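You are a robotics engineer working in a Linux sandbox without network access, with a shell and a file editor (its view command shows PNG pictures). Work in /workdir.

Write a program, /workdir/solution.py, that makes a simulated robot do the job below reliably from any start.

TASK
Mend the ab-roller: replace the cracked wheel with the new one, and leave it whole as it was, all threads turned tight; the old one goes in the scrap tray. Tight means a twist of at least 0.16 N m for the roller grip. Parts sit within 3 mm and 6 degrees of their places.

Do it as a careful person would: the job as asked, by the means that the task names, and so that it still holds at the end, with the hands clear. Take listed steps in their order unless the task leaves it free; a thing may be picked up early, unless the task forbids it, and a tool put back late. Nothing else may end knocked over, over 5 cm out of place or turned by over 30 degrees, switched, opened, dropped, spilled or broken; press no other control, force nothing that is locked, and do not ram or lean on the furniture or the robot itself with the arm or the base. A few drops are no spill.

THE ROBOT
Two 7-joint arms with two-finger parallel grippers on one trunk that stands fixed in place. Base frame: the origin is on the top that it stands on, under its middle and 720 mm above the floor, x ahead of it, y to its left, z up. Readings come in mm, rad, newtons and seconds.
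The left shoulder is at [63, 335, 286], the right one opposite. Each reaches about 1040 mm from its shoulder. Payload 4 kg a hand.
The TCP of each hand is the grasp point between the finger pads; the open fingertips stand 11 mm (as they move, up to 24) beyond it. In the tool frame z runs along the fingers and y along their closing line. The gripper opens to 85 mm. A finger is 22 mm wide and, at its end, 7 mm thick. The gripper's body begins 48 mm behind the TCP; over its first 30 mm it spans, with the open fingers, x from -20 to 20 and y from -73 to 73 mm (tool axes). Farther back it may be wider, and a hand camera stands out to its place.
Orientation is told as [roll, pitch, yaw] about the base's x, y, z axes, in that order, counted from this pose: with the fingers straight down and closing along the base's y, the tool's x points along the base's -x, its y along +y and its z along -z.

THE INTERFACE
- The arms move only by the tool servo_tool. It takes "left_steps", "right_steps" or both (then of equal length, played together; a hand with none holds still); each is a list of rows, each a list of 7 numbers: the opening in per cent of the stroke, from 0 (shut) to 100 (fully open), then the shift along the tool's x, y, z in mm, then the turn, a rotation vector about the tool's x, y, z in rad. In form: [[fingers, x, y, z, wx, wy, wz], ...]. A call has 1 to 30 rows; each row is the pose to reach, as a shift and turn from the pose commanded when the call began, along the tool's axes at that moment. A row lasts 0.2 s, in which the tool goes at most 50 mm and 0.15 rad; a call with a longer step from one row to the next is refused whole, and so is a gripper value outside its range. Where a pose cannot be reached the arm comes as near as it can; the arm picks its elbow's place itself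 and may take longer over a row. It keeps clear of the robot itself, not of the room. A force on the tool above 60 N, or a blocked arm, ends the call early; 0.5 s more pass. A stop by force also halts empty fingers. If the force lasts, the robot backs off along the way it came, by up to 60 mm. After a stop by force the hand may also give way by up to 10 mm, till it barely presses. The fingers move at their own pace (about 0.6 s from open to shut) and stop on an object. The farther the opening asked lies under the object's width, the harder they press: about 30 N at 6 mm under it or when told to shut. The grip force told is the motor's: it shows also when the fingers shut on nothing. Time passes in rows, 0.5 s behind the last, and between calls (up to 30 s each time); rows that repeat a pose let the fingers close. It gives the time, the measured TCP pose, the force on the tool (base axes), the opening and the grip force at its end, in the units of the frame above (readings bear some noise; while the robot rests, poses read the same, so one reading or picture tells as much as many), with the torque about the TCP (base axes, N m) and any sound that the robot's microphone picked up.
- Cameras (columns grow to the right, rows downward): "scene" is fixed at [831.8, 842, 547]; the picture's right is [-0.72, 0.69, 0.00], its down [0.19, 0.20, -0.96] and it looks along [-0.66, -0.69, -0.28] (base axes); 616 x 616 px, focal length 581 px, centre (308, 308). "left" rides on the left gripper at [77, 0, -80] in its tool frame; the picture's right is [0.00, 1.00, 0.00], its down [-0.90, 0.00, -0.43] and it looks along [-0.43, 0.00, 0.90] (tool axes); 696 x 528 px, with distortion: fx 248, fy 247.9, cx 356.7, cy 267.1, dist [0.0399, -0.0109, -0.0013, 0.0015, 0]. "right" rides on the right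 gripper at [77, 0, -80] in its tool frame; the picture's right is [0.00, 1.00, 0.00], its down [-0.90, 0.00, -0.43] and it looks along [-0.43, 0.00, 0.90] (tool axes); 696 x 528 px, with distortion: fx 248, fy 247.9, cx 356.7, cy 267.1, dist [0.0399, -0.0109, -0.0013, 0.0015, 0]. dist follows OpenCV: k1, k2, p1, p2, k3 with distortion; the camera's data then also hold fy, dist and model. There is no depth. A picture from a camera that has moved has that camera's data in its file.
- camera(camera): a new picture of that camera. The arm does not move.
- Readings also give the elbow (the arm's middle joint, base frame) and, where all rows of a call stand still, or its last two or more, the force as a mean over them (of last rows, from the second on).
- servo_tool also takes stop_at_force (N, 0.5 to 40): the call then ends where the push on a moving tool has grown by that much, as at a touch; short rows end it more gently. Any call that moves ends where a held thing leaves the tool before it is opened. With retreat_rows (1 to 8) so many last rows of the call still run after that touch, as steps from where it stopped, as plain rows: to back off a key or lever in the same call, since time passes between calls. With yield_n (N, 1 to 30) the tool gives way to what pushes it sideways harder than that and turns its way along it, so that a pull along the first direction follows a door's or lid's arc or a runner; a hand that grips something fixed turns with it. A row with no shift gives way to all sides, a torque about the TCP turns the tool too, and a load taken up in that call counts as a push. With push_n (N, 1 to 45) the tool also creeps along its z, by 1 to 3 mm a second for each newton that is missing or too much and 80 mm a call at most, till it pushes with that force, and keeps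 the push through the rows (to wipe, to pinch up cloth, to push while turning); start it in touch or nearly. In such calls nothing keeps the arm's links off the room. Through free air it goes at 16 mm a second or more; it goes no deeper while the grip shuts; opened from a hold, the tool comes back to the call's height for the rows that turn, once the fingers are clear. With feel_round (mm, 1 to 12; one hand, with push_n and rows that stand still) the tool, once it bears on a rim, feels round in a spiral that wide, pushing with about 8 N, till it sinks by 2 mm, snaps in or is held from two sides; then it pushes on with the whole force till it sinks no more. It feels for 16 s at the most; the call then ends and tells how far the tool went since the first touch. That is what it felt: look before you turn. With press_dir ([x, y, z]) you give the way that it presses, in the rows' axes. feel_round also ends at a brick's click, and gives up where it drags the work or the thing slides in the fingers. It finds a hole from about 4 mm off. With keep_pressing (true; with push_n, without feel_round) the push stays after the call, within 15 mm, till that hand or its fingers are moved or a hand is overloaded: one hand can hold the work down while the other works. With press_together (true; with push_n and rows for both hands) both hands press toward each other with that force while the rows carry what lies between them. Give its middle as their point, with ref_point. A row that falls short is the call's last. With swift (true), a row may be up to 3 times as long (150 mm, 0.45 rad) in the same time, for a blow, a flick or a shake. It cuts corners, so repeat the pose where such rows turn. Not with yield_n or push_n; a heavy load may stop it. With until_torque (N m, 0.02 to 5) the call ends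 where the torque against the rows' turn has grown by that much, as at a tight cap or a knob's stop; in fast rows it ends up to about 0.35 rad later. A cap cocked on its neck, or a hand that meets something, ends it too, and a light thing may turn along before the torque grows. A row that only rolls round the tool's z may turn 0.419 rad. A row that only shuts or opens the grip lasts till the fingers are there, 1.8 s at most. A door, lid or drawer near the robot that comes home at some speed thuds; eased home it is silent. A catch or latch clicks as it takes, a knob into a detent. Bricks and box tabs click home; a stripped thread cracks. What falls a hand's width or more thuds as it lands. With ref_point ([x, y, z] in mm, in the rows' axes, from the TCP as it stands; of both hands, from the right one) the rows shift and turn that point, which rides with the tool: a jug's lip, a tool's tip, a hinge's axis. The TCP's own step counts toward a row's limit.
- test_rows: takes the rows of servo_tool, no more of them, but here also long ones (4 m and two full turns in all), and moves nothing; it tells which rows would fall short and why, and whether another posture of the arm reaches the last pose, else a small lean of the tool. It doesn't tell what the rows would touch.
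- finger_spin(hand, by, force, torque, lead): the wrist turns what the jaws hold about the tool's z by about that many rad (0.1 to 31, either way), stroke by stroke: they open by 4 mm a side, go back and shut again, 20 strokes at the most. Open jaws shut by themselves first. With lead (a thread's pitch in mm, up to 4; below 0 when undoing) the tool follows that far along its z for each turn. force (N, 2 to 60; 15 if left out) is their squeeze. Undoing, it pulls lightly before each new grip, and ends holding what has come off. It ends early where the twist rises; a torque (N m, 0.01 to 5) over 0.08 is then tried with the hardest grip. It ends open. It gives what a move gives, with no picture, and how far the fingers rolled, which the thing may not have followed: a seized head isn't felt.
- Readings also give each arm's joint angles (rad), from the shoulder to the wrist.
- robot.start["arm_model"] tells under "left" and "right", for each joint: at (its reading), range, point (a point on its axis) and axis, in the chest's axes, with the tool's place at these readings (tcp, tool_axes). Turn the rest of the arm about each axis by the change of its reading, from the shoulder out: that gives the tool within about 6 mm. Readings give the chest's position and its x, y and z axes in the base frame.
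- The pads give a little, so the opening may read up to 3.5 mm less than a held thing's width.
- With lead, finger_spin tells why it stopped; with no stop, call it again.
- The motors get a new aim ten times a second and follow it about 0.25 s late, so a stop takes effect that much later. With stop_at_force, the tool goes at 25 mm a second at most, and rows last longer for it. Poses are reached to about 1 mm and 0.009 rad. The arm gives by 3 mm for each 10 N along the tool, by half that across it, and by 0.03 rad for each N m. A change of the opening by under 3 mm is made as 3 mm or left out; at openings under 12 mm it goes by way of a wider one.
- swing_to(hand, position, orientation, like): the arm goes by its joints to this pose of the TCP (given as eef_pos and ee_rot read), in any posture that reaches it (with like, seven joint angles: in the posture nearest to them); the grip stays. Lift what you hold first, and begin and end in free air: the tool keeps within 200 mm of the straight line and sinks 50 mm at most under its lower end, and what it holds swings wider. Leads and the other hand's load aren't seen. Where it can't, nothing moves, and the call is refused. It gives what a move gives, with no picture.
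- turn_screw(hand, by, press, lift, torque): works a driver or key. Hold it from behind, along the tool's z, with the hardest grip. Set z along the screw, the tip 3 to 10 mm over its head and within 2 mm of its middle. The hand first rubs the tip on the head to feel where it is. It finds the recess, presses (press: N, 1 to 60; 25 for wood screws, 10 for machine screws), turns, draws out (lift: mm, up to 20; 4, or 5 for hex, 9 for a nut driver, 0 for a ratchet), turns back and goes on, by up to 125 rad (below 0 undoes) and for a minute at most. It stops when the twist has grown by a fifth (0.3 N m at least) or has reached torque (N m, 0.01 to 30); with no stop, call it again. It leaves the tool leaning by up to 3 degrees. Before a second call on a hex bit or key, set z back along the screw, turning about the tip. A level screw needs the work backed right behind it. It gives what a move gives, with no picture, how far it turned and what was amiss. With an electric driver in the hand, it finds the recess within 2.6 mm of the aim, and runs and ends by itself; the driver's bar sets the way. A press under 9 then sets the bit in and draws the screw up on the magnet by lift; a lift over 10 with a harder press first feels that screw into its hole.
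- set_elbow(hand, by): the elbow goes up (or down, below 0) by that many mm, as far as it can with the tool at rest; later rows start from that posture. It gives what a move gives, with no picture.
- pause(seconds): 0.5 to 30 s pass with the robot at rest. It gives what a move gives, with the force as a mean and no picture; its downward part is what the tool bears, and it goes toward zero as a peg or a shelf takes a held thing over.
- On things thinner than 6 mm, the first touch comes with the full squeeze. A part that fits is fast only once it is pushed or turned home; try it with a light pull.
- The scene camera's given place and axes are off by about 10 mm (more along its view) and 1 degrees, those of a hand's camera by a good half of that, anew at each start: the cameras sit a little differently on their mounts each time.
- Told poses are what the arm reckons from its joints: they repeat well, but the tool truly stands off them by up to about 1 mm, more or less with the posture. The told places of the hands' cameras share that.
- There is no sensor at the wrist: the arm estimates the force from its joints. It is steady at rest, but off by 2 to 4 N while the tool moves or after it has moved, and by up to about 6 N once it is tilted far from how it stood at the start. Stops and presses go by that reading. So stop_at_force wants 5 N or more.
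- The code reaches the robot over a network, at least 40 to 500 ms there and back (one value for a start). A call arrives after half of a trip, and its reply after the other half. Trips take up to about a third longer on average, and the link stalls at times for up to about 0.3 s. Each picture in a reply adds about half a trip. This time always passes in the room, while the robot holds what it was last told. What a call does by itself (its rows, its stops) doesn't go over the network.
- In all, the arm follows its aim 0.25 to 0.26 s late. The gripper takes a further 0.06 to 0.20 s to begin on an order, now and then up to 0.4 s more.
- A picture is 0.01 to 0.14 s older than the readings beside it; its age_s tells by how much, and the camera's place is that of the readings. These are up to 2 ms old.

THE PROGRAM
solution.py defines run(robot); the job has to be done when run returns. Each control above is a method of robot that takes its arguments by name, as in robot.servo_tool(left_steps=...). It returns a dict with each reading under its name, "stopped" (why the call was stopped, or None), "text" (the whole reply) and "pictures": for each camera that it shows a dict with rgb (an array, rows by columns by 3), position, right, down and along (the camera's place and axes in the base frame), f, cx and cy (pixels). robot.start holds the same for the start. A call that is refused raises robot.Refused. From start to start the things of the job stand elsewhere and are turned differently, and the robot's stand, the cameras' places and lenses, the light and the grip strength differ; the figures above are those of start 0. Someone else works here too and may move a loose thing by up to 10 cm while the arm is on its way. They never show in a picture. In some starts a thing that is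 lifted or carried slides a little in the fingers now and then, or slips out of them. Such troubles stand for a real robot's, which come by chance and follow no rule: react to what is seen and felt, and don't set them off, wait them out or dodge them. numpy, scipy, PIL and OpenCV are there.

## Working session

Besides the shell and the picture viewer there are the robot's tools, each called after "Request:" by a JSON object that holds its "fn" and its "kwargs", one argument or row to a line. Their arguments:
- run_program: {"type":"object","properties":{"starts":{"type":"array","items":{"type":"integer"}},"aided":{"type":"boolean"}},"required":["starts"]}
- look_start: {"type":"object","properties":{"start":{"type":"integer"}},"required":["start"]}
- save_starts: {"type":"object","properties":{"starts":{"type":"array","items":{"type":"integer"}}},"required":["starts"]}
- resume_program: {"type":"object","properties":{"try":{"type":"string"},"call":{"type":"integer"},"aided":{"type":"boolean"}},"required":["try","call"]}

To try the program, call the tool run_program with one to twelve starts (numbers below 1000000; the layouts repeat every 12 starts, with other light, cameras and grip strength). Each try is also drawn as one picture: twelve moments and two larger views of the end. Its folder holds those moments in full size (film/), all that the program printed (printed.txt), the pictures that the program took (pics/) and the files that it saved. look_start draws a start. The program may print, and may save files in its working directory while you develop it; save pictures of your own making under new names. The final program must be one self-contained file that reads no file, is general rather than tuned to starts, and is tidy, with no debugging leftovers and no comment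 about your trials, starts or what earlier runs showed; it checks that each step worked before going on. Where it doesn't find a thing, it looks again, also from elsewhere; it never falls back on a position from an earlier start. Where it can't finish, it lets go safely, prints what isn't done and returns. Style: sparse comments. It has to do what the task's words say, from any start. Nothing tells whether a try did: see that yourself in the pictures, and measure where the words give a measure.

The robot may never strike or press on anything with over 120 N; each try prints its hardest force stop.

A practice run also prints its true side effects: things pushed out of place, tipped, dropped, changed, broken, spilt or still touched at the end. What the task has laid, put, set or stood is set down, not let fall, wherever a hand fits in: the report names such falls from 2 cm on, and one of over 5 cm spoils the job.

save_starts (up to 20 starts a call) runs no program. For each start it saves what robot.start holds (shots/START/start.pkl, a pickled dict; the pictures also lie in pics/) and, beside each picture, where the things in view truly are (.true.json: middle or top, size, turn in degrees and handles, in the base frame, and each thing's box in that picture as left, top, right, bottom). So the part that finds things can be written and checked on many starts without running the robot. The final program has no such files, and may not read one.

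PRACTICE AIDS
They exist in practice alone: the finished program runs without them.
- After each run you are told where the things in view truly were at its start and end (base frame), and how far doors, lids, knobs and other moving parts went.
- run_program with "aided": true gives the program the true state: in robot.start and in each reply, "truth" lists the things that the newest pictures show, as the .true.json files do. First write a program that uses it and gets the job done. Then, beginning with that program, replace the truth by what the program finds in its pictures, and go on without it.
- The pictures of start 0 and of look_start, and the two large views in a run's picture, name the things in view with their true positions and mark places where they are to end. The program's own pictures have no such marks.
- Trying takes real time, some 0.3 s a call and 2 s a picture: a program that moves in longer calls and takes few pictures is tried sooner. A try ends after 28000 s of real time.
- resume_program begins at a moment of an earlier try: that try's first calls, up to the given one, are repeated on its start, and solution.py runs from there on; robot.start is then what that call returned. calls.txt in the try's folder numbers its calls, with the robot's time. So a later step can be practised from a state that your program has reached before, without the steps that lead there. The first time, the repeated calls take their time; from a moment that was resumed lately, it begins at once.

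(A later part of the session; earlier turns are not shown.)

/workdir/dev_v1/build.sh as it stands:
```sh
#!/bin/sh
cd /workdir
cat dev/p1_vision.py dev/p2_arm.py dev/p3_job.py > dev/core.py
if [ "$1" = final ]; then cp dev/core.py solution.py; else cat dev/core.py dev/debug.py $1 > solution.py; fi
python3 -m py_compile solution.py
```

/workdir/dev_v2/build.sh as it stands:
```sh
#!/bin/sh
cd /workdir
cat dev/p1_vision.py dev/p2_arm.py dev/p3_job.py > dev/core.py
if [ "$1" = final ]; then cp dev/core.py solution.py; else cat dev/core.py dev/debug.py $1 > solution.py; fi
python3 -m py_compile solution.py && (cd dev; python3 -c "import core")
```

```bash
cd /workdir && ls dev && cat dev/build.sh && cat dev/p1_vision.py
```

```text
build.sh
core.py
debug.py
drops.py
ed.py
fit0.py
good_020.py
lg.sh
lib0.py
lib1.py
ov.py
p1_vision.py
p2_arm.py
p3_job.py
sheet.py
sum.py
t_bench.py
t_col.py
t_crack.py
t_lie.py
t_plan.py
t_rank.py
t_scene.py
t_spot.py
t_up.py
util.py
x1.py
x_drop.py
x_flip.py
x_grip.py
x_late.py
x_lay.py
x_tray.py
#!/bin/sh
cd /workdir
cat dev/p1_vision.py dev/p2_arm.py dev/p3_job.py > dev/core.py
if [ "$1" = final ]; then grep -v '^ *dbg(' dev/core.py > solution.py; else cat dev/core.py dev/debug.py "$@" > solution.py; fi
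python3 -m py_compile solution.py && (cd dev; python3 -c "import core")
"""Mend the ab-roller: strip the axle, scrap the cracked wheel, rebuild it with the new one.

Lengths are in mm, angles in rad. A part's pose is its foot (the middle of its
underside) and its axis.
"""
from contextlib import suppress
from dataclasses import dataclass, field, replace
from functools import cached_property
from itertools import islice

import cv2
import numpy as np
from scipy import ndimage
from scipy.optimize import differential_evolution, least_squares
from scipy.spatial.transform import Rotation

UP = np.array([0.0, 0.0, 1.0])
RIM_RADIUS, RIM_HEIGHT, WEB_HEIGHT = 68.0, 22.0, 15.0
LOWEST_SEAT, STUD_TOP = 112.0, 206.0
TRAY_HALF, TRAY_HEIGHT, TRAY_FLOOR = 95.0, 35.0, 4.0
PITCH, TURNS = 1.75, 4
LYING_HEIGHT = 18.0
FINE = 2.5


class Retry(Exception):
    """A step did not work, and may be tried again."""


class GiveUp(Exception):
    """The job cannot be finished."""


def unit(v):
    return v / np.linalg.norm(v, axis=-1, keepdims=True)


def wrap(angle):
    return (angle + np.pi) % (2 * np.pi) - np.pi


def turn(rotvec):
    return Rotation.from_rotvec(rotvec).as_matrix()


def turn_between(a, b):
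    return Rotation.from_matrix(a.T @ b).as_rotvec()


def tipping(a, b):
    """The shortest turn that takes the direction a to b."""
    normal = np.cross(a, b) + 1e-12
    return turn(unit(normal) * np.arctan2(np.linalg.norm(normal), a @ b))


def direction(heading, tilt=np.pi / 2):
    return np.array([np.cos(heading) * np.sin(tilt), np.sin(heading) * np.sin(tilt), np.cos(tilt)])


def at(place, z):
    return np.array([place[0], place[1], z], float)


def apart(a, b):
    return np.linalg.norm(np.asarray(a)[..., :2] - np.asarray(b)[..., :2], axis=-1)


def grid(centre, half, step, z):
    span = np.arange(-half, half + step / 2, step)
    x, y = np.meshgrid(centre[0] + span, centre[1] + span, indexing="ij")
    return np.stack([x, y, np.full_like(x, z)], -1)


# ---------------------------------------------------------------- parts

def arc(height, radius, first, last, count, outward=(1, 0)):
    """Outline rows: height, radius, angle from the camera's side, the way out (radial, axial)."""
    return [(height, radius, a, *outward) for a in np.radians(np.linspace(first, last, count))]


@dataclass(eq=False)
class Kind:
    colour: str
    radius: float
    height: float
    held_width: float
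    held_height: float
    outline: np.ndarray
    band: float


WHEEL = Kind("orange", 75, 36, 37.4, 28, np.array(arc(RIM_HEIGHT, RIM_RADIUS, 0, 355, 72)), 3.5)
SPACER = Kind("white", 17.3, 12, 34.3, 11, np.array(
    arc(12, 17.3, 80, 280, 24) + arc(12, 10, -100, 100, 14, (-1, 0))), 3.0)
GRIP = Kind("black", 21, 100, 31.7, 66, np.array(
    arc(97, 15.5, 100, 260, 14) + arc(1, 20.5, -70, 70, 10)
    + [row for z in range(30, 95, 6) for row in arc(z, 15.5, -80, 80, 2)]), 4.0)
LYING_GRIP = replace(GRIP, outline=np.array(
    [row for z in range(17, 98, 8) for row in arc(z, 15, -90, 90, 2)] + arc(3, 22, -90, 90, 2) * 2
    + arc(100, 11, -90, 90, 2, (0.4, 1.2)) * 3 + arc(0, 15, -90, 90, 2, (0, -0.9)) * 3))


# ---------------------------------------------------------------- seeing

class View:
    """One picture with its camera's geometry; mount corrects the told place and axes."""

    def __init__(self, picture, mount=None):
        self.picture = picture
        self.mount = np.zeros(6) if mount is None else mount
        self.lens = np.array([[picture["f"], 0, picture["cx"]],
                              [0, picture.get("fy", picture["f"]), picture["cy"]], [0, 0, 1]])
        self.dist = np.array(picture.get("dist", np.zeros(5)), float)
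        rgb = cv2.GaussianBlur(picture["rgb"].astype(np.float32), (0, 0), 0.7)
        high, low = rgb.max(2), rgb.min(2)
        grey = (low > 0.78 * high) & (low > 60) & (high < 235)
        tint = np.median(rgb[grey], axis=0) if grey.sum() > 2000 else np.full(3, 150, np.float32)
        self.rgb = rgb / tint
        self.clear = np.ones(rgb.shape[:2], np.float32)

    def camera(self):
        axes = np.column_stack([self.picture[k] for k in ("right", "down", "along")])
        return self.picture["position"] + axes @ self.mount[:3], axes @ turn(self.mount[3:])

    def project(self, points):
        origin, axes = self.camera()
        local = (points - origin) @ axes
        depth = np.maximum(local[..., 2], 0.45 * np.hypot(local[..., 0], local[..., 1]) + 1e-6)
        x, y = local[..., 0] / depth, local[..., 1] / depth
        k1, k2, p1, p2, k3 = self.dist
        rr = x * x + y * y
        gain = 1 + rr * (k1 + rr * (k2 + rr * k3))
        bent = np.stack([x * gain + 2 * p1 * x * y + p2 * (rr + 2 * x * x),
                         y * gain + 2 * p2 * x * y + p1 * (rr + 2 * y * y)], -1)
        return bent * self.lens.diagonal()[:2] + self.lens[:2, 2]

    def cast(self, pixels, through, normal):
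        """Where the pixels' rays meet the planes through the given points."""
        origin, axes = self.camera()
        flat = cv2.undistortPoints(pixels.reshape(-1, 1, 2), self.lens, self.dist).reshape(-1, 2)
        rays = np.column_stack([flat, np.ones(len(flat))]) @ axes.T
        return origin + rays * (((through - origin) @ normal) / (rays @ normal))[:, None]

    def sample(self, image, points, order=1):
        pixels = self.project(points)
        return ndimage.map_coordinates(image, [pixels[..., 1], pixels[..., 0]], order=order)

    def hide(self, points):
        hull = cv2.convexHull(self.project(points).round().astype(np.int32))
        cv2.fillConvexPoly(self.clear, hull, 0)

    def _hue_mask(self, lowest, highest):
        r, g, b = self.rgb.transpose(2, 0, 1)
        hue = (g - b) / np.maximum(r - b, 1e-3)
        mask = (r - b > np.minimum(0.42 * r, 0.3)) & (r > 0.42) & (hue > lowest) & (hue < highest)
        return mask.astype(np.float32)

    @cached_property
    def orange(self):
        return self._hue_mask(0.13, 0.55)

    @cached_property
    def red(self):
        return self._hue_mask(-0.25, 0.11)

    @cached_property
    def black(self):
        return (self.rgb.max(2) < 0.48).astype(np.float32) * self.clear

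    @cached_property
    def white(self):
        level = self.rgb.min(2)
        around = cv2.medianBlur(np.clip(level * 128, 0, 255).astype(np.uint8), 71) / 128
        return np.clip((level - around) / 0.25, 0, 1).astype(np.float32) * (level > 0.7)

    @cached_property
    def bare(self):
        """Smooth grey, as the bench is where nothing lies on it."""
        soft = cv2.GaussianBlur(self.rgb, (0, 0), 1.2)
        r, g, b = soft.transpose(2, 0, 1)
        grey = (abs(r - g) < 0.12 * g) & (b - g > -0.1 * g) & (b - g < 0.25 * g) & (g > 0.5)
        return (grey & (np.hypot(*np.gradient(g)) < 0.028)).astype(np.float32)

    def contrast(self, kind):
        """An image in which the part is brighter than what lies round it."""
        if kind is WHEEL:
            return self.rgb[..., 0]
        return self.rgb.min(2) if kind is SPACER else -self.rgb.max(2)


def outline(view, kind, foot, axis=UP, every=1):
    """Outline points and outward directions for one foot or an array of feet."""
    height, radius, angle, sideways, endways = (c[:, None] for c in kind.outline[::every].T)
    side = unit(np.cross(axis, view.camera()[0] - foot) + 1e-9)[..., None, :]
    radial = np.cos(angle) * np.cross(side, axis) + np.sin(angle) * side
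    return foot[..., None, :] + height * axis + radius * radial, sideways * radial + endways * axis


def likeness(view, kind, feet, axis=UP):
    """From 1, where the part's colour ends just at its outline, down to 0 or less."""
    points, out = outline(view, kind, feet, axis, every=2 if kind is WHEEL else 1)
    mask = getattr(view, kind.colour)
    inner, outer = points - kind.band * out, points + kind.band * out
    seen = view.sample(view.clear, outer, 0)
    agree = (view.sample(mask, inner) - view.sample(mask, outer)) * seen
    return agree.sum(-1) / np.maximum(seen.sum(-1), 0.6 * seen.shape[-1])


def candidates(view, kind, feet, least=0.5, axis=UP):
    """Those of the feet at which the part is likely to be, with their likeness, the best first."""
    feet = feet.reshape(-1, 3)
    points, out = outline(view, kind, feet, axis, every=len(kind.outline) // 4)
    inner = view.sample(getattr(view, kind.colour), points - kind.band * out, 0)
    feet = feet[inner.mean(-1) > 0.45]
    scores = likeness(view, kind, feet, axis)
    found = []
    while len(feet) and scores.max() > least and len(found) < 5:
        best = feet[scores.argmax()]
        found.append((best, scores.max()))
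        keep = apart(feet, best) > 1.5 * kind.radius
        feet, scores = feet[keep], scores[keep]
    return found


def trace(view, kind, foot, axis, reach):
    """The edge pixels near the expected outline, and the outline rows they belong to."""
    points, out = outline(view, kind, foot, axis)
    shifts = np.linspace(-reach, reach, 41)
    lines = points[:, None] + shifts[:, None] * out[:, None]
    fall = -ndimage.gaussian_filter1d(view.sample(view.contrast(kind), lines), 2, order=1)
    index = np.arange(len(points))
    peak = fall[:, 1:-1].argmax(1) + 1
    before, top, after = (fall[index, peak + k] for k in (-1, 0, 1))
    fine = np.clip(0.5 * (after - before) / np.maximum(2 * top - before - after, 1e-9), -1, 1)
    edge = points + (shifts[peak] + fine * reach / 20)[:, None] * out
    good = (top > max(0.35 * np.percentile(top, 75), 0.003)) & (abs(peak - 20) < 18)
    good &= view.sample(view.clear, edge + 2 * out) * view.sample(view.clear, edge - 2 * out) > 0.99
    if kind is WHEEL:
        good &= view.sample(view.orange, edge - 3 * out) > view.sample(view.orange, edge + 3 * out)
    return view.project(edge[good]), kind.outline[good]


def misfit(view, edges, foot, axis):
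    pixels, rows = edges
    centres = foot + rows[:, :1] * axis
    return np.linalg.norm(view.cast(pixels, centres, axis) - centres, axis=1) - rows[:, 1]


def fit(view, kind, foot, axis=UP, freedoms=2, reach=6.0):
    """Refine x, y, then z, then the tilt, as far as freedoms goes. None if it isn't there."""
    def pose(values):
        full = np.concatenate([values, np.zeros(5 - freedoms)])
        return foot + full[:3], turn([full[3] / 100, full[4] / 100, 0]) @ axis

    values = np.zeros(freedoms)
    for span in (reach, (reach + 3) / 2, 3.0):
        edges = trace(view, kind, *pose(values), span)
        if len(edges[0]) < 0.35 * len(kind.outline):
            return None
        result = least_squares(lambda v: misfit(view, edges, *pose(v)), values,
                               loss="soft_l1", f_scale=0.4)
        values = result.x
    return pose(values) if (abs(result.fun) < 1.2).sum() > 0.45 * len(kind.outline) else None


def upright_parts(view, kind, feet):
    for foot, _ in candidates(view, kind, feet, 0.55):
        if pose := fit(view, kind, foot):
            yield pose


def tilted_wheels(view, feet):
    for tilt, count in ((0.0, 1), (0.3, 6), (0.6, 10)):
        raised = feet[::3] + WHEEL.radius * np.sin(tilt) * UP
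        for heading in np.arange(count) * 2 * np.pi / count:
            axis = direction(heading, tilt)
            for foot, _ in candidates(view, WHEEL, raised, 0.25, axis):
                pose = fit(view, WHEEL, foot, axis, freedoms=5, reach=14)
                if pose and likeness(view, WHEEL, *pose) > 0.6:
                    if pose[0][2] - WHEEL.radius * apart(pose[1], UP) > -12:
                        yield pose


def match_lying(views, middle, heading):
    """The likeness and pose of the grip that lies about there; its ends' heights need several views."""
    def pose(values):
        x, y, heading, foot_height, top_height = values
        axis = direction(heading, np.arccos((top_height - foot_height) / GRIP.height))
        return at((x, y), (foot_height + top_height) / 2) - GRIP.height / 2 * axis, axis

    def unlikeness(values):
        lifted = values[3:].mean() - heights[0][0]
        return 0.001 * lifted - np.mean([likeness(view, LYING_GRIP, *pose(values)) for view in views])

    play = 30 * (len(views) > 1)
    place = [(value - 12 - play / 3, value + 12 + play / 3) for value in middle[:2]]
    heights = [(max(middle[2] - play, LYING_HEIGHT), middle[2] + play + 1)] * 2
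    best = min((differential_evolution(unlikeness, place + [(way - 0.3, way + 0.3)] + heights,
                                       seed=0, popsize=8, maxiter=40, polish=False)
                for way in (heading, heading + np.pi)), key=lambda result: result.fun)
    return -best.fun, pose(best.x)


def lying_grips(view, feet):
    middles = feet + LYING_HEIGHT * UP
    middles = middles[view.sample(view.black, middles, 0) > 0]
    found = []
    for heading in np.radians(np.arange(0, 360, 12)):
        half = GRIP.height / 2 * direction(heading)
        found += [(score, foot + half, heading)
                  for foot, score in candidates(view, LYING_GRIP, middles - half, 0.45, unit(half))]
    for _ in range(min(len(found), 3)):
        _, middle, heading = max(found, key=lambda f: f[0])
        score, pose = match_lying([view], middle, heading)
        if score > 0.62:
            yield score, pose
        if not (found := [f for f in found if apart(f[1], middle) > 40]):
            return


def sightings(view, kind, feet):
    """Poses of parts of that kind that rest on any of these points, the likeliest first."""
    poses = list(upright_parts(view, kind, feet))
    if kind is GRIP:
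        rated = [(likeness(view, GRIP, *pose) + 0.1, pose) for pose in poses]
        rated += islice(lying_grips(view, feet[feet[:, 2] < STUD_TOP - 20]), 2)
        poses = [pose for _, pose in sorted(rated, key=lambda r: -r[0])]
    yield from poses
    if kind is WHEEL:
        yield from tilted_wheels(view, feet)


def shows_crack(view, foot):
    """Whether thin dark lines run through the web of the wheel that lies there."""
    cells = grid(foot, 60, 0.5, foot[2] + WEB_HEIGHT)
    red = view.sample(view.contrast(WHEEL), cells)
    web = ndimage.binary_closing(view.sample(view.orange, cells) > 0.5, np.ones((9, 9)))
    web &= (abs(apart(cells, foot) - 42) < 13) & (view.sample(view.clear, cells) > 0.99)
    return (web & (red < 0.55 * ndimage.grey_closing(red, size=9))).sum() > 0.004 * web.sum()


def calibrate(views, foot):
    """The camera mount's error and the wheel's foot, from several views of one level wheel."""
    traces = []
    for view in views:
        near = candidates(view, WHEEL, grid(foot, 40, FINE, foot[2]), 0.2)
        pose = fit(view, WHEEL, near[0][0], freedoms=3, reach=10) if near else None
        if pose:
            edges = trace(view, WHEEL, *pose, 3.0)
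            doubt = 0.1 + 0.0015 * np.linalg.norm(view.camera()[0] - foot)
            traces.append((view, edges, np.sqrt(2 / len(edges[0])) / doubt))
    if len(traces) < 4:
        raise Retry("the roller's wheel is not seen well enough")

    def errors(values):
        for view in views:
            view.mount = values[:6] * [1, 1, 1, 0.002, 0.002, 0.002]
        return np.concatenate([values[:6] / 5] + [
            weight * misfit(view, edges, at(values[6:], foot[2]), UP) for view, edges, weight in traces])

    values = least_squares(errors, [0] * 6 + [*foot[:2]], loss="soft_l1", f_scale=0.7).x
    errors(values)
    return views[0].mount, at(values[6:], foot[2])


def roller_candidates(view):
    """Places where a wheel is seen at the upper seat with the black grip above it."""
    seat = LOWEST_SEAT + WHEEL.height
    found = []
    for foot, score in candidates(view, WHEEL, grid((200, 0), 1100, FINE, seat), 0.3):
        column = foot + np.outer(np.linspace(70, 135, 8), UP)
        found.append((foot, score * view.sample(view.black, column).mean()))
    return sorted((f for f in found if f[1] > 0.2), key=lambda f: -f[1])


def find_tray(view):
    """The middle of the red tray if the whole of it shows, else None."""
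    step = 2.5
    cells = grid(view.camera()[0], 600, step, TRAY_FLOOR)
    red = view.sample(view.red, cells) * view.sample(view.red, cells + (TRAY_HEIGHT - TRAY_FLOOR) * UP)
    red = ndimage.binary_opening(red > 0.5, iterations=1).astype(np.uint8)
    for contour in cv2.findContours(red, cv2.RETR_EXTERNAL, cv2.CHAIN_APPROX_SIMPLE)[0]:
        (col, row), sides, _ = cv2.minAreaRect(contour)
        filled = cv2.contourArea(contour) > 0.75 * sides[0] * sides[1]
        if filled and all(abs(step * (side + 1) - 2 * TRAY_HALF) < 10 for side in sides):
            return cells[0, 0] + step * np.array([row, col, 0])
    return None
```

```bash
cd /workdir && cat dev/p2_arm.py
```

```text
# ---------------------------------------------------------------- moving

STROKE = 85.0
FINGERTIP, PINCH, PALM = 24.0, 15.0, 48.0
LOOKOUT = 450.0
MAST = np.array([-35.0, 0.0, 0.0])
HAND_SPHERES = np.array([
    (0, 32, 12, 12), (0, -32, 12, 12), (0, 42, -18, 18), (0, -42, -18, 18),
    (0, 46, -55, 26), (0, -46, -55, 26), (85, 0, -98, 28), (-48, 0, -110, 28),
    (55, 0, -160, 45), (0, 0, -120, 42), (0, 0, -200, 45), (0, 0, -290, 70)], float)


def tool_axes(heading, lean=0.0):
    """Fingers down, the camera on the heading's side, the wrist leaning that way."""
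    return turn(heading * UP) @ turn([0, lean, 0]) @ np.diag([1.0, -1.0, -1.0])


def heading_of(axes):
    return np.arctan2(axes[0, 1], -axes[1, 1])


def way_between(start, goal, step):
    shift, swing = goal[0] - start[0], turn_between(start[1], goal[1])
    count = int(max(np.linalg.norm(shift) / step, np.linalg.norm(swing) / 0.13)) + 1
    return [(start[0] + t * shift, start[1] @ turn(t * swing)) for t in np.arange(1, count + 1) / count]


class Arm:
    def __init__(self, robot, side):
        self.robot, self.side = robot, side
        self.reading = robot.start
        self.opening = STROKE
        self.mount = np.zeros(6)
        model = robot.start["arm_model"][side]
        chest, axes = robot.start["chest position"], np.array(robot.start["chest axes"])
        joints = chest + np.array(model["point"] + [model["tcp"]]) @ axes
        self.shoulder = at(joints[0], joints[1][2])
        self.lengths = upper, fore, _ = np.linalg.norm(np.diff(joints[1::2], axis=0), axis=1)
        bend = model["range"][3][1]
        self.nearest = np.sqrt(upper ** 2 + fore ** 2 + 2 * upper * fore * np.cos(bend)) + 18
        self.farthest = upper + fore - 35
        inmost = np.arcsin(105 / apart(MAST, self.shoulder)) - abs(self.bearing(MAST))
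        self.bearings = np.sort(np.sign(self.shoulder[1]) * np.array([inmost, 2.3]))

    def read(self, name):
        return np.array(self.reading[f"{self.side}_{name}"], float)

    @property
    def position(self):
        return self.read("eef_pos")

    @property
    def axes(self):
        return Rotation.from_euler("xyz", self.read("ee_rot")).as_matrix() * [-1, 1, -1]

    @property
    def heading(self):
        return heading_of(self.axes)

    @property
    def width(self):
        return float(self.read("grip_width"))

    def bearing(self, place):
        return np.arctan2(place[1] - self.shoulder[1], place[0] - self.shoulder[0])

    def outward(self, bearing, distance, z):
        return at(self.shoulder + distance * direction(bearing), z)

    def reaches(self, position, axes):
        """Whether the arm gets there with its elbow up, clear of the mast and of its joints' ends."""
        upper, fore, hand = self.lengths
        wrist = position - hand * axes[:, 2]
        bearing, span = self.bearing(wrist), np.linalg.norm(wrist - self.shoulder)
        if not (self.bearings[0] < bearing < self.bearings[1] and self.nearest < span < self.farthest):
            return False
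        tilt = np.arccos((wrist[2] - self.shoulder[2]) / span)
        tilt += np.arccos((fore ** 2 + span ** 2 - upper ** 2) / (2 * fore * span))
        return direction(bearing, tilt) @ axes[:, 2] > np.cos(1.9)

    def play(self, rows, **options):
        """Play rows of shift and turn; returns why the call stopped early, if it did."""
        steps = [[100 * self.opening / STROKE, *map(float, row)] for row in rows]
        self.reading = self.robot.servo_tool(**{f"{self.side}_steps": steps}, **options)
        return self.reading["stopped"]

    def follow(self, poses, **options):
        for first in range(0, len(poses), 20):
            start, axes = self.position, self.axes
            stopped = self.play([[*(p - start) @ axes, *turn_between(axes, r)]
                                 for p, r in poses[first:first + 20]], **options)
            if stopped:
                return stopped
        return None

    def go(self, position, axes=None, step=30.0, **options):
        goal = position, self.axes if axes is None else axes
        return self.follow(way_between((self.position, self.axes), goal, step), **options)

    def feel(self, position, axes=None, force=6.0, step=4.0):
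        """Go gently; true if something stopped the hand."""
        return bool(self.go(position, axes, step, stop_at_force=force))

    def feel_in(self):
        """Push down lightly and feel round for the hole."""
        self.play([np.zeros(6)] * 3, push_n=8, feel_round=5, press_dir=(-UP @ self.axes).tolist())

    def sweep(self, position, axes):
        """Go round the arm's own base, never rolling the wrist through its dead zone."""
        def polar(p, r):
            heading = heading_of(r)
            state = [self.bearing(p), apart(p, self.shoulder), p[2], wrap(heading - self.bearing(p))]
            return np.array(state), turn(-heading * UP) @ r

        (start, begin), (end, final) = polar(self.position, self.axes), polar(position, axes)
        change, swing = end - start, turn_between(begin, final)
        length = np.linalg.norm(change[:3] * [max(start[1], end[1]), 1, 1])
        count = int(max(length / 35, np.hypot(change[0] + change[3], np.linalg.norm(swing)) / 0.13)) + 1
        poses = []
        for t in np.arange(1, count + 1) / count:
            bearing, distance, z, roll = start + t * change
            poses.append((self.outward(bearing, distance, z),
                          turn((bearing + roll) * UP) @ begin @ turn(t * swing)))
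        return self.follow(poses)

    def raise_elbow(self):
        """Rolling the hand swings the elbow out; bring it back once it strays behind the shoulder."""
        offset = self.read("elbow") - self.shoulder
        if offset[0] < -100 and abs(offset @ direction(self.bearing(self.position) + np.pi / 2)) > 100:
            self.reading = self.robot.set_elbow(hand=self.side, by=300)
            return self.reading["stopped"]
        return None

    def aloft(self, position, axes, height):
        """The pose drawn back to that height; a lean that the wrist can't keep up there is given up."""
        top = position + max(height - position[2], 0) * axes[:, 2] / axes[2, 2]
        return top, axes if self.reaches(top, axes) else tipping(axes[:, 2], -UP) @ axes

    def rise(self, height):
        return self.position[2] < height - 2 and self.go(*self.aloft(self.position, self.axes, height))

    def travel(self, position, axes, height):
        """Up to the height, across, and down."""
        stopped = None
        if apart(position, self.position) > 12 or np.linalg.norm(turn_between(self.axes, axes)) > 0.1:
            stopped = self.rise(height) or self.raise_elbow()
            stopped = stopped or self.sweep(*self.aloft(position, axes, height)) or self.raise_elbow()
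        if not stopped and np.linalg.norm(position - self.position) > 1.5:
            stopped = self.go(position, axes, step=12, stop_at_force=12)
        if stopped or np.linalg.norm(position - self.position) > 8:
            raise Retry(f"the {self.side} hand did not arrive ({(stopped or 'out of reach').split(';')[0]})")

    def fingers(self, opening):
        self.opening = opening
        self.play([np.zeros(6)] * 2)

    def roll(self, angle, sink=0.0, step=0.4, **options):
        """Turn about the tool's z, clockwise as seen from above if the angle is positive."""
        count = int(abs(angle) / step) + 1
        return self.play(np.outer(np.arange(1, count + 1) / count, [0, 0, sink, 0, 0, angle]), **options)

    def view(self, picture):
        view = View(picture, self.mount)
        inner = self.width / 2 - 2
        for side in (1, -1):
            for section in (((inner, 26), (inner + 12, 26), (inner, -26), (inner + 18, -26)),
                            ((inner, -14), (inner + 38, -22), (0, -85), (82, -85))):
                corners = [(x, side * y, z) for x in (-14, 14) for y, z in section]
                corners += [(22, side * y, z) for y, z in section if section[0][1] < 0]
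                view.hide(self.position + np.array(corners) @ self.axes.T)
        palm = [(x, y, z) for x in (-35, 35) for y in (-45, 45) for z in (-52, -90)]
        view.hide(self.position + np.array(palm) @ self.axes.T)
        return view

    def look(self):
        return self.view(self.robot.camera(camera=self.side)["pictures"][self.side])

    def look_from(self, place, height=LOOKOUT):
        bearing = np.clip(self.bearing(place), *self.bearings)
        distance = np.clip(apart(place, self.shoulder), 190, 480)
        self.travel(self.outward(bearing, distance, height), tool_axes(bearing), height)
        return self.look()

    def resting_pose(self):
        bearing = np.copysign(0.45, self.shoulder[1])
        return self.outward(bearing, 330, LOOKOUT), tool_axes(bearing)

    def stand_aside(self):
        self.travel(*self.resting_pose(), LOOKOUT)
```

```bash
cd /workdir && sed -n 1,430p dev/p3_job.py
```

```text
# ---------------------------------------------------------------- the job

LEANS = np.array([0, 0.1, 0.2, 0.28, 0.36, 0.44, 0.6])
ROLLS = np.radians([0, 30, -30, 60, -60, 90, -90, 120, -120])
HOVER = 55.0
HALF_TURN = 3.1
TIGHT = 0.25


@dataclass(eq=False)
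class Part:
    name: str
    kind: Kind
    foot: np.ndarray
    home: np.ndarray
    axis: np.ndarray = field(default_factory=UP.copy)
    fallen: bool = False
    tried_grasps: list = field(default_factory=list)

    @property
    def middle(self):
        return self.foot + self.kind.height / 2 * self.axis

    @property
    def pinch(self):
        """The height at which the fingers take it; on the lowest seat the palm must clear the stud."""
        return max(self.kind.held_height, STUD_TOP + 2 - PALM - PINCH - self.home[2])

    @property
    def slack(self):
        """How far the part can slide down in the fingers unseen."""
        return 45 if self.kind is GRIP else 10

    @property
    def mounted(self):
        return apart(self.foot, self.home) < 6 and self.axis[2] > 0.99 and self.foot[2] < STUD_TOP + 4

    @property
    def standing(self):
        return self.foot[2] < 3 and self.axis[2] > 0.998

    @property
    def lying(self):
        return self.axis[2] < 0.6


@dataclass
class Grasp:
    cost: float
    axes: np.ndarray = None
    lean: float = 0.0
    pinch: float = 0.0


class Bench:
    """How far each point of the bench is from what lies on it (room) and from its edges (inland)."""
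    STEP = 5.0

    def __init__(self, views, axle):
        self.cells = grid(axle, 700, self.STEP, 0)
        bare = np.zeros(self.cells.shape[:2], bool)
        taken = bare.copy()
        for view in views:
            seen = (view.sample(view.clear, self.cells) > 0.99) & (apart(self.cells, view.camera()[0]) < 700)
            for radius, top in ((95, 195), (40, 305)):
                seen &= ~self.behind(view, axle, radius, top)
            plain = view.sample(view.bare, self.cells) > 0.5
            bare |= seen & plain
            taken |= seen & ~plain
        patches, _ = ndimage.label(ndimage.binary_opening(bare & ~taken, iterations=3))
        free = np.isin(patches, patches[(apart(self.cells, axle) < 330) & (patches > 0)]).astype(np.uint8)
        if not free.any():
            raise Retry("no free part of the bench was seen")
        top = cv2.fillConvexPoly(free.copy(), cv2.convexHull(cv2.findNonZero(free)), 1)
        self.room, self.inland = (self.STEP * ndimage.distance_transform_edt(m) for m in (free, top))

    def behind(self, view, axle, radius, top):
        origin = view.camera()[0]
        shares = np.linspace(0, top / origin[2], 16)[:, None, None, None]
        return apart(self.cells + shares * (origin - self.cells), axle).min(0) < radius

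    def value_at(self, chart, points):
        index = (points[:, :2] - self.cells[0, 0, :2]) / self.STEP
        return ndimage.map_coordinates(chart, index.T, order=1)


class Job:
    def __init__(self, robot):
        self.robot = robot
        self.arms = [Arm(robot, "left"), Arm(robot, "right")]
        self.axle = self.tray = self.bench = None
        self.parts = []
        self.new = self.lower_wheel = self.upper_wheel = self.spacer = self.grip = None
        self.held = self.held_foot = self.held_axis = None
        self.lean = 0.0
        self.askew = self.upset = False
        self.undone = ["taking the roller apart", "scrapping the cracked wheel",
                       "mounting the wheels and the spacer", "screwing the grip on tight"]

    # ------------------------------------------------------------ finding things

    def roller_guesses(self):
        pictures = self.robot.start["pictures"]
        views = [View(pictures["scene"])] + [arm.view(pictures[arm.side]) for arm in self.arms]
        found = [c for view in views for c in roller_candidates(view)]
        yield from (foot for foot, _ in sorted(found, key=lambda c: -c[1])[:3])
        for arm, other in (self.arms, self.arms[::-1]):
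            other.stand_aside()
            for bearing in (-1.1, 0.0, 1.1):
                view = arm.look_from(arm.outward(bearing, 320, 0))
                yield from (foot for foot, score in roller_candidates(view) if score > 0.5)

    def find_roller(self):
        for guess in self.roller_guesses():
            self.arm, other = sorted(self.arms, key=lambda arm: abs(apart(guess, arm.shoulder) - 400))
            other.stand_aside()
            view = self.arm.look_from(guess)
            for foot, score in roller_candidates(view):
                pose = fit(view, WHEEL, foot, freedoms=3, reach=10)
                if score > 0.4 and pose and abs(pose[0][2] - foot[2]) < 28:
                    return foot
        raise GiveUp("the ab-roller was not found")

    def lookouts(self):
        bearings = self.arm.bearing(self.axle) + np.array([-1.2, -0.6, 0.6, 1.2])
        places = [self.arm.outward(b, 310, LOOKOUT) for b in bearings if abs(b) < 1.8]
        return [p for p in places if self.arm.reaches(p, tool_axes(0))] + [self.axle]

    def get_ready(self):
        self.axle = self.find_roller()
        for arm in sorted(self.arms, key=lambda arm: abs(apart(self.axle, arm.shoulder) - 400)):
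            if not arm.reaches(at(self.axle, 350), tool_axes(0)):
                continue
            if arm is not self.arm:
                self.arm.stand_aside()
            self.arm = arm
            views = [arm.look_from(place) for place in self.lookouts()]
            close = []
            for roll in (np.pi / 2, 0, -np.pi / 2):
                arm.travel(at(self.axle, 330), self.upright(roll), 330)
                close.append(arm.look())
            arm.mount, self.axle = calibrate(views + close, self.axle)
            self.bench = Bench(views, self.axle)
            self.list_parts(close + views)
            if self.plan_grasp(self.new, self.new.home) and self.plan_grasp(self.lower_wheel, self.tray):
                return
        raise GiveUp("neither arm reaches the roller, the new wheel and the tray")

    def list_parts(self, views):
        trays = [tray for tray in map(find_tray, views) if tray is not None]
        wheels = [(score, pose[0]) for view in views
                  for foot, score in candidates(view, WHEEL, grid(self.axle, 600, FINE, 0), 0.7)
                  if (pose := fit(view, WHEEL, foot))]
        if not trays or not wheels:
            raise Retry("the scrap tray or the new wheel was not found")
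        self.tray = np.median(trays, axis=0)
        seats = [at(self.axle, LOWEST_SEAT + z) for z in np.cumsum([0, WHEEL.height, WHEEL.height, SPACER.height])]
        self.new = Part("new wheel", WHEEL, max(wheels, key=lambda w: w[0])[1], seats[0])
        self.lower_wheel = Part("lower wheel", WHEEL, seats[0], seats[0])
        self.upper_wheel = Part("upper wheel", WHEEL, seats[1], seats[1])
        self.spacer = Part("spacer", SPACER, seats[2], seats[2])
        self.grip = Part("grip", GRIP, seats[3], seats[3])
        self.parts = [self.new, self.lower_wheel, self.upper_wheel, self.spacer, self.grip]

    def resting_points(self, part, half):
        """Where the part may rest: on the axle, the bench, the tray or a wheel."""
        feet = grid(part.middle, half, FINE, 0).reshape(-1, 3)
        feet = feet[self.bench.value_at(self.bench.inland, feet) > 0]
        ground = feet + np.outer(apart(feet, self.tray) < TRAY_HALF, TRAY_FLOOR * UP)
        layers = [part.home + np.outer(np.arange(0, STUD_TOP - part.home[2], 4), UP),
                  ground[apart(feet, self.axle) > 40]]
        if part.kind is not WHEEL:
            layers += [feet[apart(feet, p.foot) < RIM_RADIUS] + (p.foot[2] + 18) * UP
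                       for p in self.parts if p.kind is WHEEL]
        if part.kind is GRIP and part.fallen:
            layers.append(feet[apart(feet, self.tray) < 1.5 * TRAY_HALF] + (TRAY_HEIGHT - 5) * UP)
        return np.vstack(layers)

    def poses_of(self, part, view, half, finder=sightings):
        others = [p.middle for p in self.parts if p is not part and p.kind is part.kind]
        for foot, axis in finder(view, part.kind, self.resting_points(part, half)):
            if all(np.linalg.norm(foot + part.kind.height / 2 * axis - other) > 28 for other in others):
                yield foot, axis

    def sight(self, part, view, half=130):
        """Update the part's pose from the view; false if it doesn't show near the last one."""
        pose = next(self.poses_of(part, view, half), None)
        dbg('sight', part.name, pose)
        if pose:
            part.foot, part.axis = pose
        return pose is not None

    def review(self, views):
        """Follow the standing parts that someone has moved."""
        for part in self.parts:
            if part.standing:
                poses = (pose for view in views for pose in self.poses_of(part, view, 130, upright_parts))
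                part.foot, part.axis = next(poses, (part.foot, part.axis))

    def watch(self, part):
        """Look at the part from above until it has stopped rolling; false if it isn't there."""
        height, before = max(self.safe_height(), STUD_TOP + part.kind.height + 45), np.full(3, np.inf)
        for _ in range(12):
            if not self.sight(part, self.arm.look_from(part.middle, height)):
                break
            if np.linalg.norm(part.middle - before) < 4:
                return True
            before = part.middle
            self.robot.pause(seconds=1.5)
        return False

    def survey(self, grip):
        """Measure a lying grip from three sides, since an end of it may rest on something."""
        middle, across = grip.middle, direction(self.arm.bearing(grip.middle) + np.pi / 2)
        views = [self.arm.look_from(middle + shift * across, self.safe_height()) for shift in (-100, 100, 0)]
        score, (grip.foot, grip.axis) = match_lying(views, middle, np.arctan2(grip.axis[1], grip.axis[0]))
        dbg('survey', score, grip.middle, grip.axis)

    def search(self, part):
        last = part.middle
        for place in [last] + sorted(self.lookouts(), key=lambda p: apart(p, last)):
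            view = self.arm.look_from(place)
            part.foot = at(place, 0)
            for part.foot, part.axis in islice(self.poses_of(part, view, 450), 3):
                if self.watch(part):
                    return self.survey(part) if part.lying else None
        raise GiveUp(f"the {part.name} was not found")

    def locate_tray(self):
        for place in [self.tray] + sorted(self.lookouts(), key=lambda p: apart(p, self.tray)):
            tray = find_tray(self.arm.look_from(place))
            dbg('tray', tray)
            if tray is not None:
                self.tray = tray
                return True
        return False

    # ------------------------------------------------------------ planning

    def upright(self, roll=0.0):
        return tool_axes(self.arm.bearing(self.axle) + roll)

    def obstacles(self, but):
        """Upright cylinders as rows of x, y, bottom, top and radius."""
        rows = [(*MAST[:2], 0, 130, 100), (*MAST[:2], 0, 900, 40),
                (*self.axle[:2], 0, 65, 50), (*self.axle[:2], 0, STUD_TOP, 22)]
        rows += [(*arm.shoulder[:2], 0, 350, 60) for arm in self.arms]
        rows += [(*p.foot, p.foot[2] + p.kind.height, p.kind.radius) for p in self.parts
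                 if p is not but and not (but is self.new and p.mounted)]
        return np.array(rows)

    def safe_height(self):
        tops = [p.foot[2] + p.kind.height for p in self.parts if p is not self.held]
        below = FINGERTIP if self.held is None else np.linalg.norm(self.held_foot) + self.held.slack
        return max(tops + [STUD_TOP]) + below + 20

    def ways_to_hold(self, part, foot, axis, lean):
        """The wrist's roll, the height on the part and the tool's axes for each way to hold it."""
        bearing = self.arm.bearing(foot)
        if axis[2] > 0.6:
            return [(roll, part.pinch, tipping(UP, axis) @ tool_axes(bearing + roll, lean)) for roll in ROLLS]
        rolls = wrap(np.arctan2(axis[1], axis[0]) - bearing + np.array([0, np.pi]))
        return [(roll, pinch, turn(lean * direction(hinge)) @ tool_axes(bearing + roll))
                for roll in rolls[abs(rolls) < 2.4] for pinch in (22, part.pinch, 84)
                for hinge in np.arange(4) * np.pi / 4]

    def hand_for(self, part, foot, lean, axis=UP):
        """The roomiest way to hold the part in that pose, or None."""
        arm, solids = self.arm, self.obstacles(part)
        solids = solids[apart(solids, foot) > 10]
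        options = []
        for roll, pinch, axes in self.ways_to_hold(part, foot, axis, lean):
            position = foot + pinch * axis - PINCH * axes[:, 2]
            hover = position - HOVER * axes[:, 2], axes
            way = [(position, axes)] + way_between((position, axes), hover, 20)
            way += way_between(hover, arm.aloft(*hover, STUD_TOP + 45), 20)
            if not all(arm.reaches(*pose) for pose in (way[0], hover, way[-1])):
                continue
            centres, radii = np.array([p + HAND_SPHERES[:, :3] @ r.T for p, r in way]), HAND_SPHERES[:, 3]
            across = apart(centres[:, :, None], solids) - solids[:, 4]
            above = np.maximum(solids[:, 2] - centres[..., 2:], centres[..., 2:] - solids[:, 3])
            gaps = np.hypot(across.clip(0), above.clip(0)).min((0, 2)) - radii
            gaps[4:] = np.minimum(gaps, centres[0, :, 2] - radii)[4:]
            if gaps[2:].min() < -5:
                continue
            unknown = (radii - self.bench.value_at(self.bench.room, centres[0])).clip(0) * (foot[2] < 50)
            unknown *= np.where(centres[0, :, 0] < arm.shoulder[0], 2.0, 0.3 * (part.kind is not WHEEL))
            cost = 4 * max(0, 25 - gaps.min()) + unknown.max() + 4 * abs(roll) + 120 * (1 + axes[2, 2])
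            cost += abs(pinch - part.pinch) / 2 + 150 * sum(
                (axes[:, 1] @ tried.axes[:, 1]) ** 8 for tried in part.tried_grasps if tried.pinch == pinch)
            options.append(Grasp(cost, axes, lean, pinch))
        return min(options, key=lambda grasp: grasp.cost, default=None)

    def plan_grasp(self, part, goal):
        """The grasp that suits both where the part is and where it goes, or None."""
        options = []
        for lean in np.unique([LEANS, -LEANS]):
            here = self.hand_for(part, part.foot, lean, part.axis)
            there = Grasp(60 * lean ** 2) if goal is None else self.hand_for(part, goal, lean)
            if here and there:
                options.append(replace(here, cost=here.cost + there.cost + 40 * abs(lean)))
        return min(options, key=lambda grasp: grasp.cost, default=None)

    def best_spot(self, part):
        """A place on the bench for the part that leaves room for larger ones still to come off."""
        cells, solids = self.bench.cells, self.obstacles(part)
        gaps = apart(cells[..., None, :], solids) - solids[:, 4]
        headroom = np.minimum(gaps[..., solids[:, 3] > 60].min(-1), apart(cells, self.axle) - WHEEL.radius)
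        room = np.min([self.bench.room, gaps.min(-1) - 5, headroom - 15], axis=0)
        distance = apart(cells, self.arm.shoulder)
        awkward = 0.4 * np.maximum(310 - distance, distance - 560).clip(0) + 0.05 * apart(cells, self.axle)
        awkward -= 0.15 * np.minimum(self.bench.inland, 200)
        waiting = [p for p in (self.upper_wheel, self.grip) if p.mounted and not self.new.mounted]
        for each in waiting + [part]:
            size = max(each.kind.radius, 40)
            score = np.minimum(np.minimum(room, headroom - 40) - size, 50) + 2 * np.minimum(room - size, 12) - awkward
            order = np.argsort(-np.where(room >= size, score, -np.inf), axis=None)[:(room >= size).sum()]
            spots = cells.reshape(-1, 3)[order[::1 + len(order) // 500]]
            leans = {0.0, self.lean if each is self.held else 0.0}
            spot = next((s for s in spots if all(self.hand_for(each, s, lean) for lean in leans)), None)
            if spot is None:
                raise GiveUp(f"there is no room on the bench for the {each.name}")
            dbg('spot', each.name, spot, room[apart(cells, spot) < 1] - size)
            if each is part:
                break
            room = np.minimum(room, apart(cells, spot) - each.kind.radius - 15)
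        return spot

    def check_room(self, part):
        """Make sure that the part's place on the bench is still free."""
        for _ in range(3):
            spot = self.best_spot(part)
            view = self.arm.look_from(spot)
            cells = grid(spot, 90, 5, 0)
            if view.sample(view.bare, cells[apart(cells, spot) < max(part.kind.radius, 40)]).mean() > 0.96:
                return
            views = [self.arm.look_from(place) for place in self.lookouts()] + [view]
            self.bench = Bench(views, self.axle)
            self.review(views)
        raise Retry(f"no free place for the {part.name} was seen")

    # ------------------------------------------------------------ handling

    def back_off(self):
        self.arm.go(self.arm.position - HOVER * self.arm.axes[:, 2])

    def reach_round(self, part, grasp, wary):
        """Bring the open fingers round the part; false if it turns out to be elsewhere."""
        def position():
            return part.foot + grasp.pinch * part.axis + 8 * abs(grasp.lean) * UP - PINCH * axes[:, 2]

        def shows():
            if part.lying:
                return likeness(arm.look(), LYING_GRIP, part.foot, part.axis) > 0.3
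            return part.mounted or self.sight(part, arm.look())

        def stays(must_show):
            before = part.foot
            if shows() or not must_show:
                return np.linalg.norm(part.foot - before) < 7
            self.back_off()
            self.search(part)
            return False

        arm, axes = self.arm, grasp.axes
        dbg('plan', part.name, grasp.lean, axes[:, 0], axes[:, 2], grasp.pinch, round(grasp.cost))
        arm.opening = part.kind.held_width + 20
        arm.travel(position() - HOVER * axes[:, 2], axes, self.safe_height())
        if not stays(wary):
            return False
        arm.feel(position(), axes, step=5)
        blocked = np.linalg.norm(arm.position - position()) > (14 if part.lying else 3.5)
        if not stays(False):
            self.back_off()
            return False
        if blocked:
            raise Retry(f"the fingers met something on the way to the {part.name}")
        return True

    def approach(self, part, goal=None):
        for tries in range(6):
            grasp = self.plan_grasp(part, goal)
            if grasp is None:
                raise GiveUp(f"the hand cannot get at the {part.name}")
            part.tried_grasps.append(grasp)
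            if self.reach_round(part, grasp, wary=tries == 0):
                self.lean = grasp.lean
                return
            part.tried_grasps.pop()
        raise Retry(f"the {part.name} does not stay put")

    def hub_is_up(self, wheel):
        """Feel above the tyre for the hub's long end; leaves the fingers round whichever end is up."""
        arm = self.arm
        base = arm.position - wheel.pinch * wheel.axis
        arm.go(base + (WHEEL.height + 2) * wheel.axis)
        arm.fingers(WHEEL.held_width - 15)
        found = arm.width > WHEEL.held_width - 7
        arm.fingers(WHEEL.held_width + 20)
        arm.feel(base + (wheel.pinch if found else RIM_HEIGHT + 2) * wheel.axis)
        return found

    def clasp(self, part):
        arm = self.arm
        arm.fingers(0)
        if abs(arm.width - part.kind.held_width) > 2.2:
            raise Retry(f"the fingers did not get the {part.name}")
        part.tried_grasps.clear()
        self.held = part
        self.held_foot = (part.foot - arm.position) @ arm.axes * [1, 0, 1]
        self.held_axis = unit(part.axis @ arm.axes * [1, 0, 1])

    def holds(self):
        return self.held is not None and abs(self.arm.width - self.held.kind.held_width) < 4

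    def check_hold(self):
        arm, part = self.arm, self.held
        part.foot, part.axis = arm.position + arm.axes @ self.held_foot, arm.axes @ self.held_axis
        if not self.holds():
            raise Retry(f"the {part.name} slipped from the fingers")

    def take(self, part, goal=None):
        if self.held is None and part is self.grip and part.mounted:
            self.unscrew()
        elif self.held is None:
            self.approach(part, goal)
            if part.mounted and not part.fallen:
```

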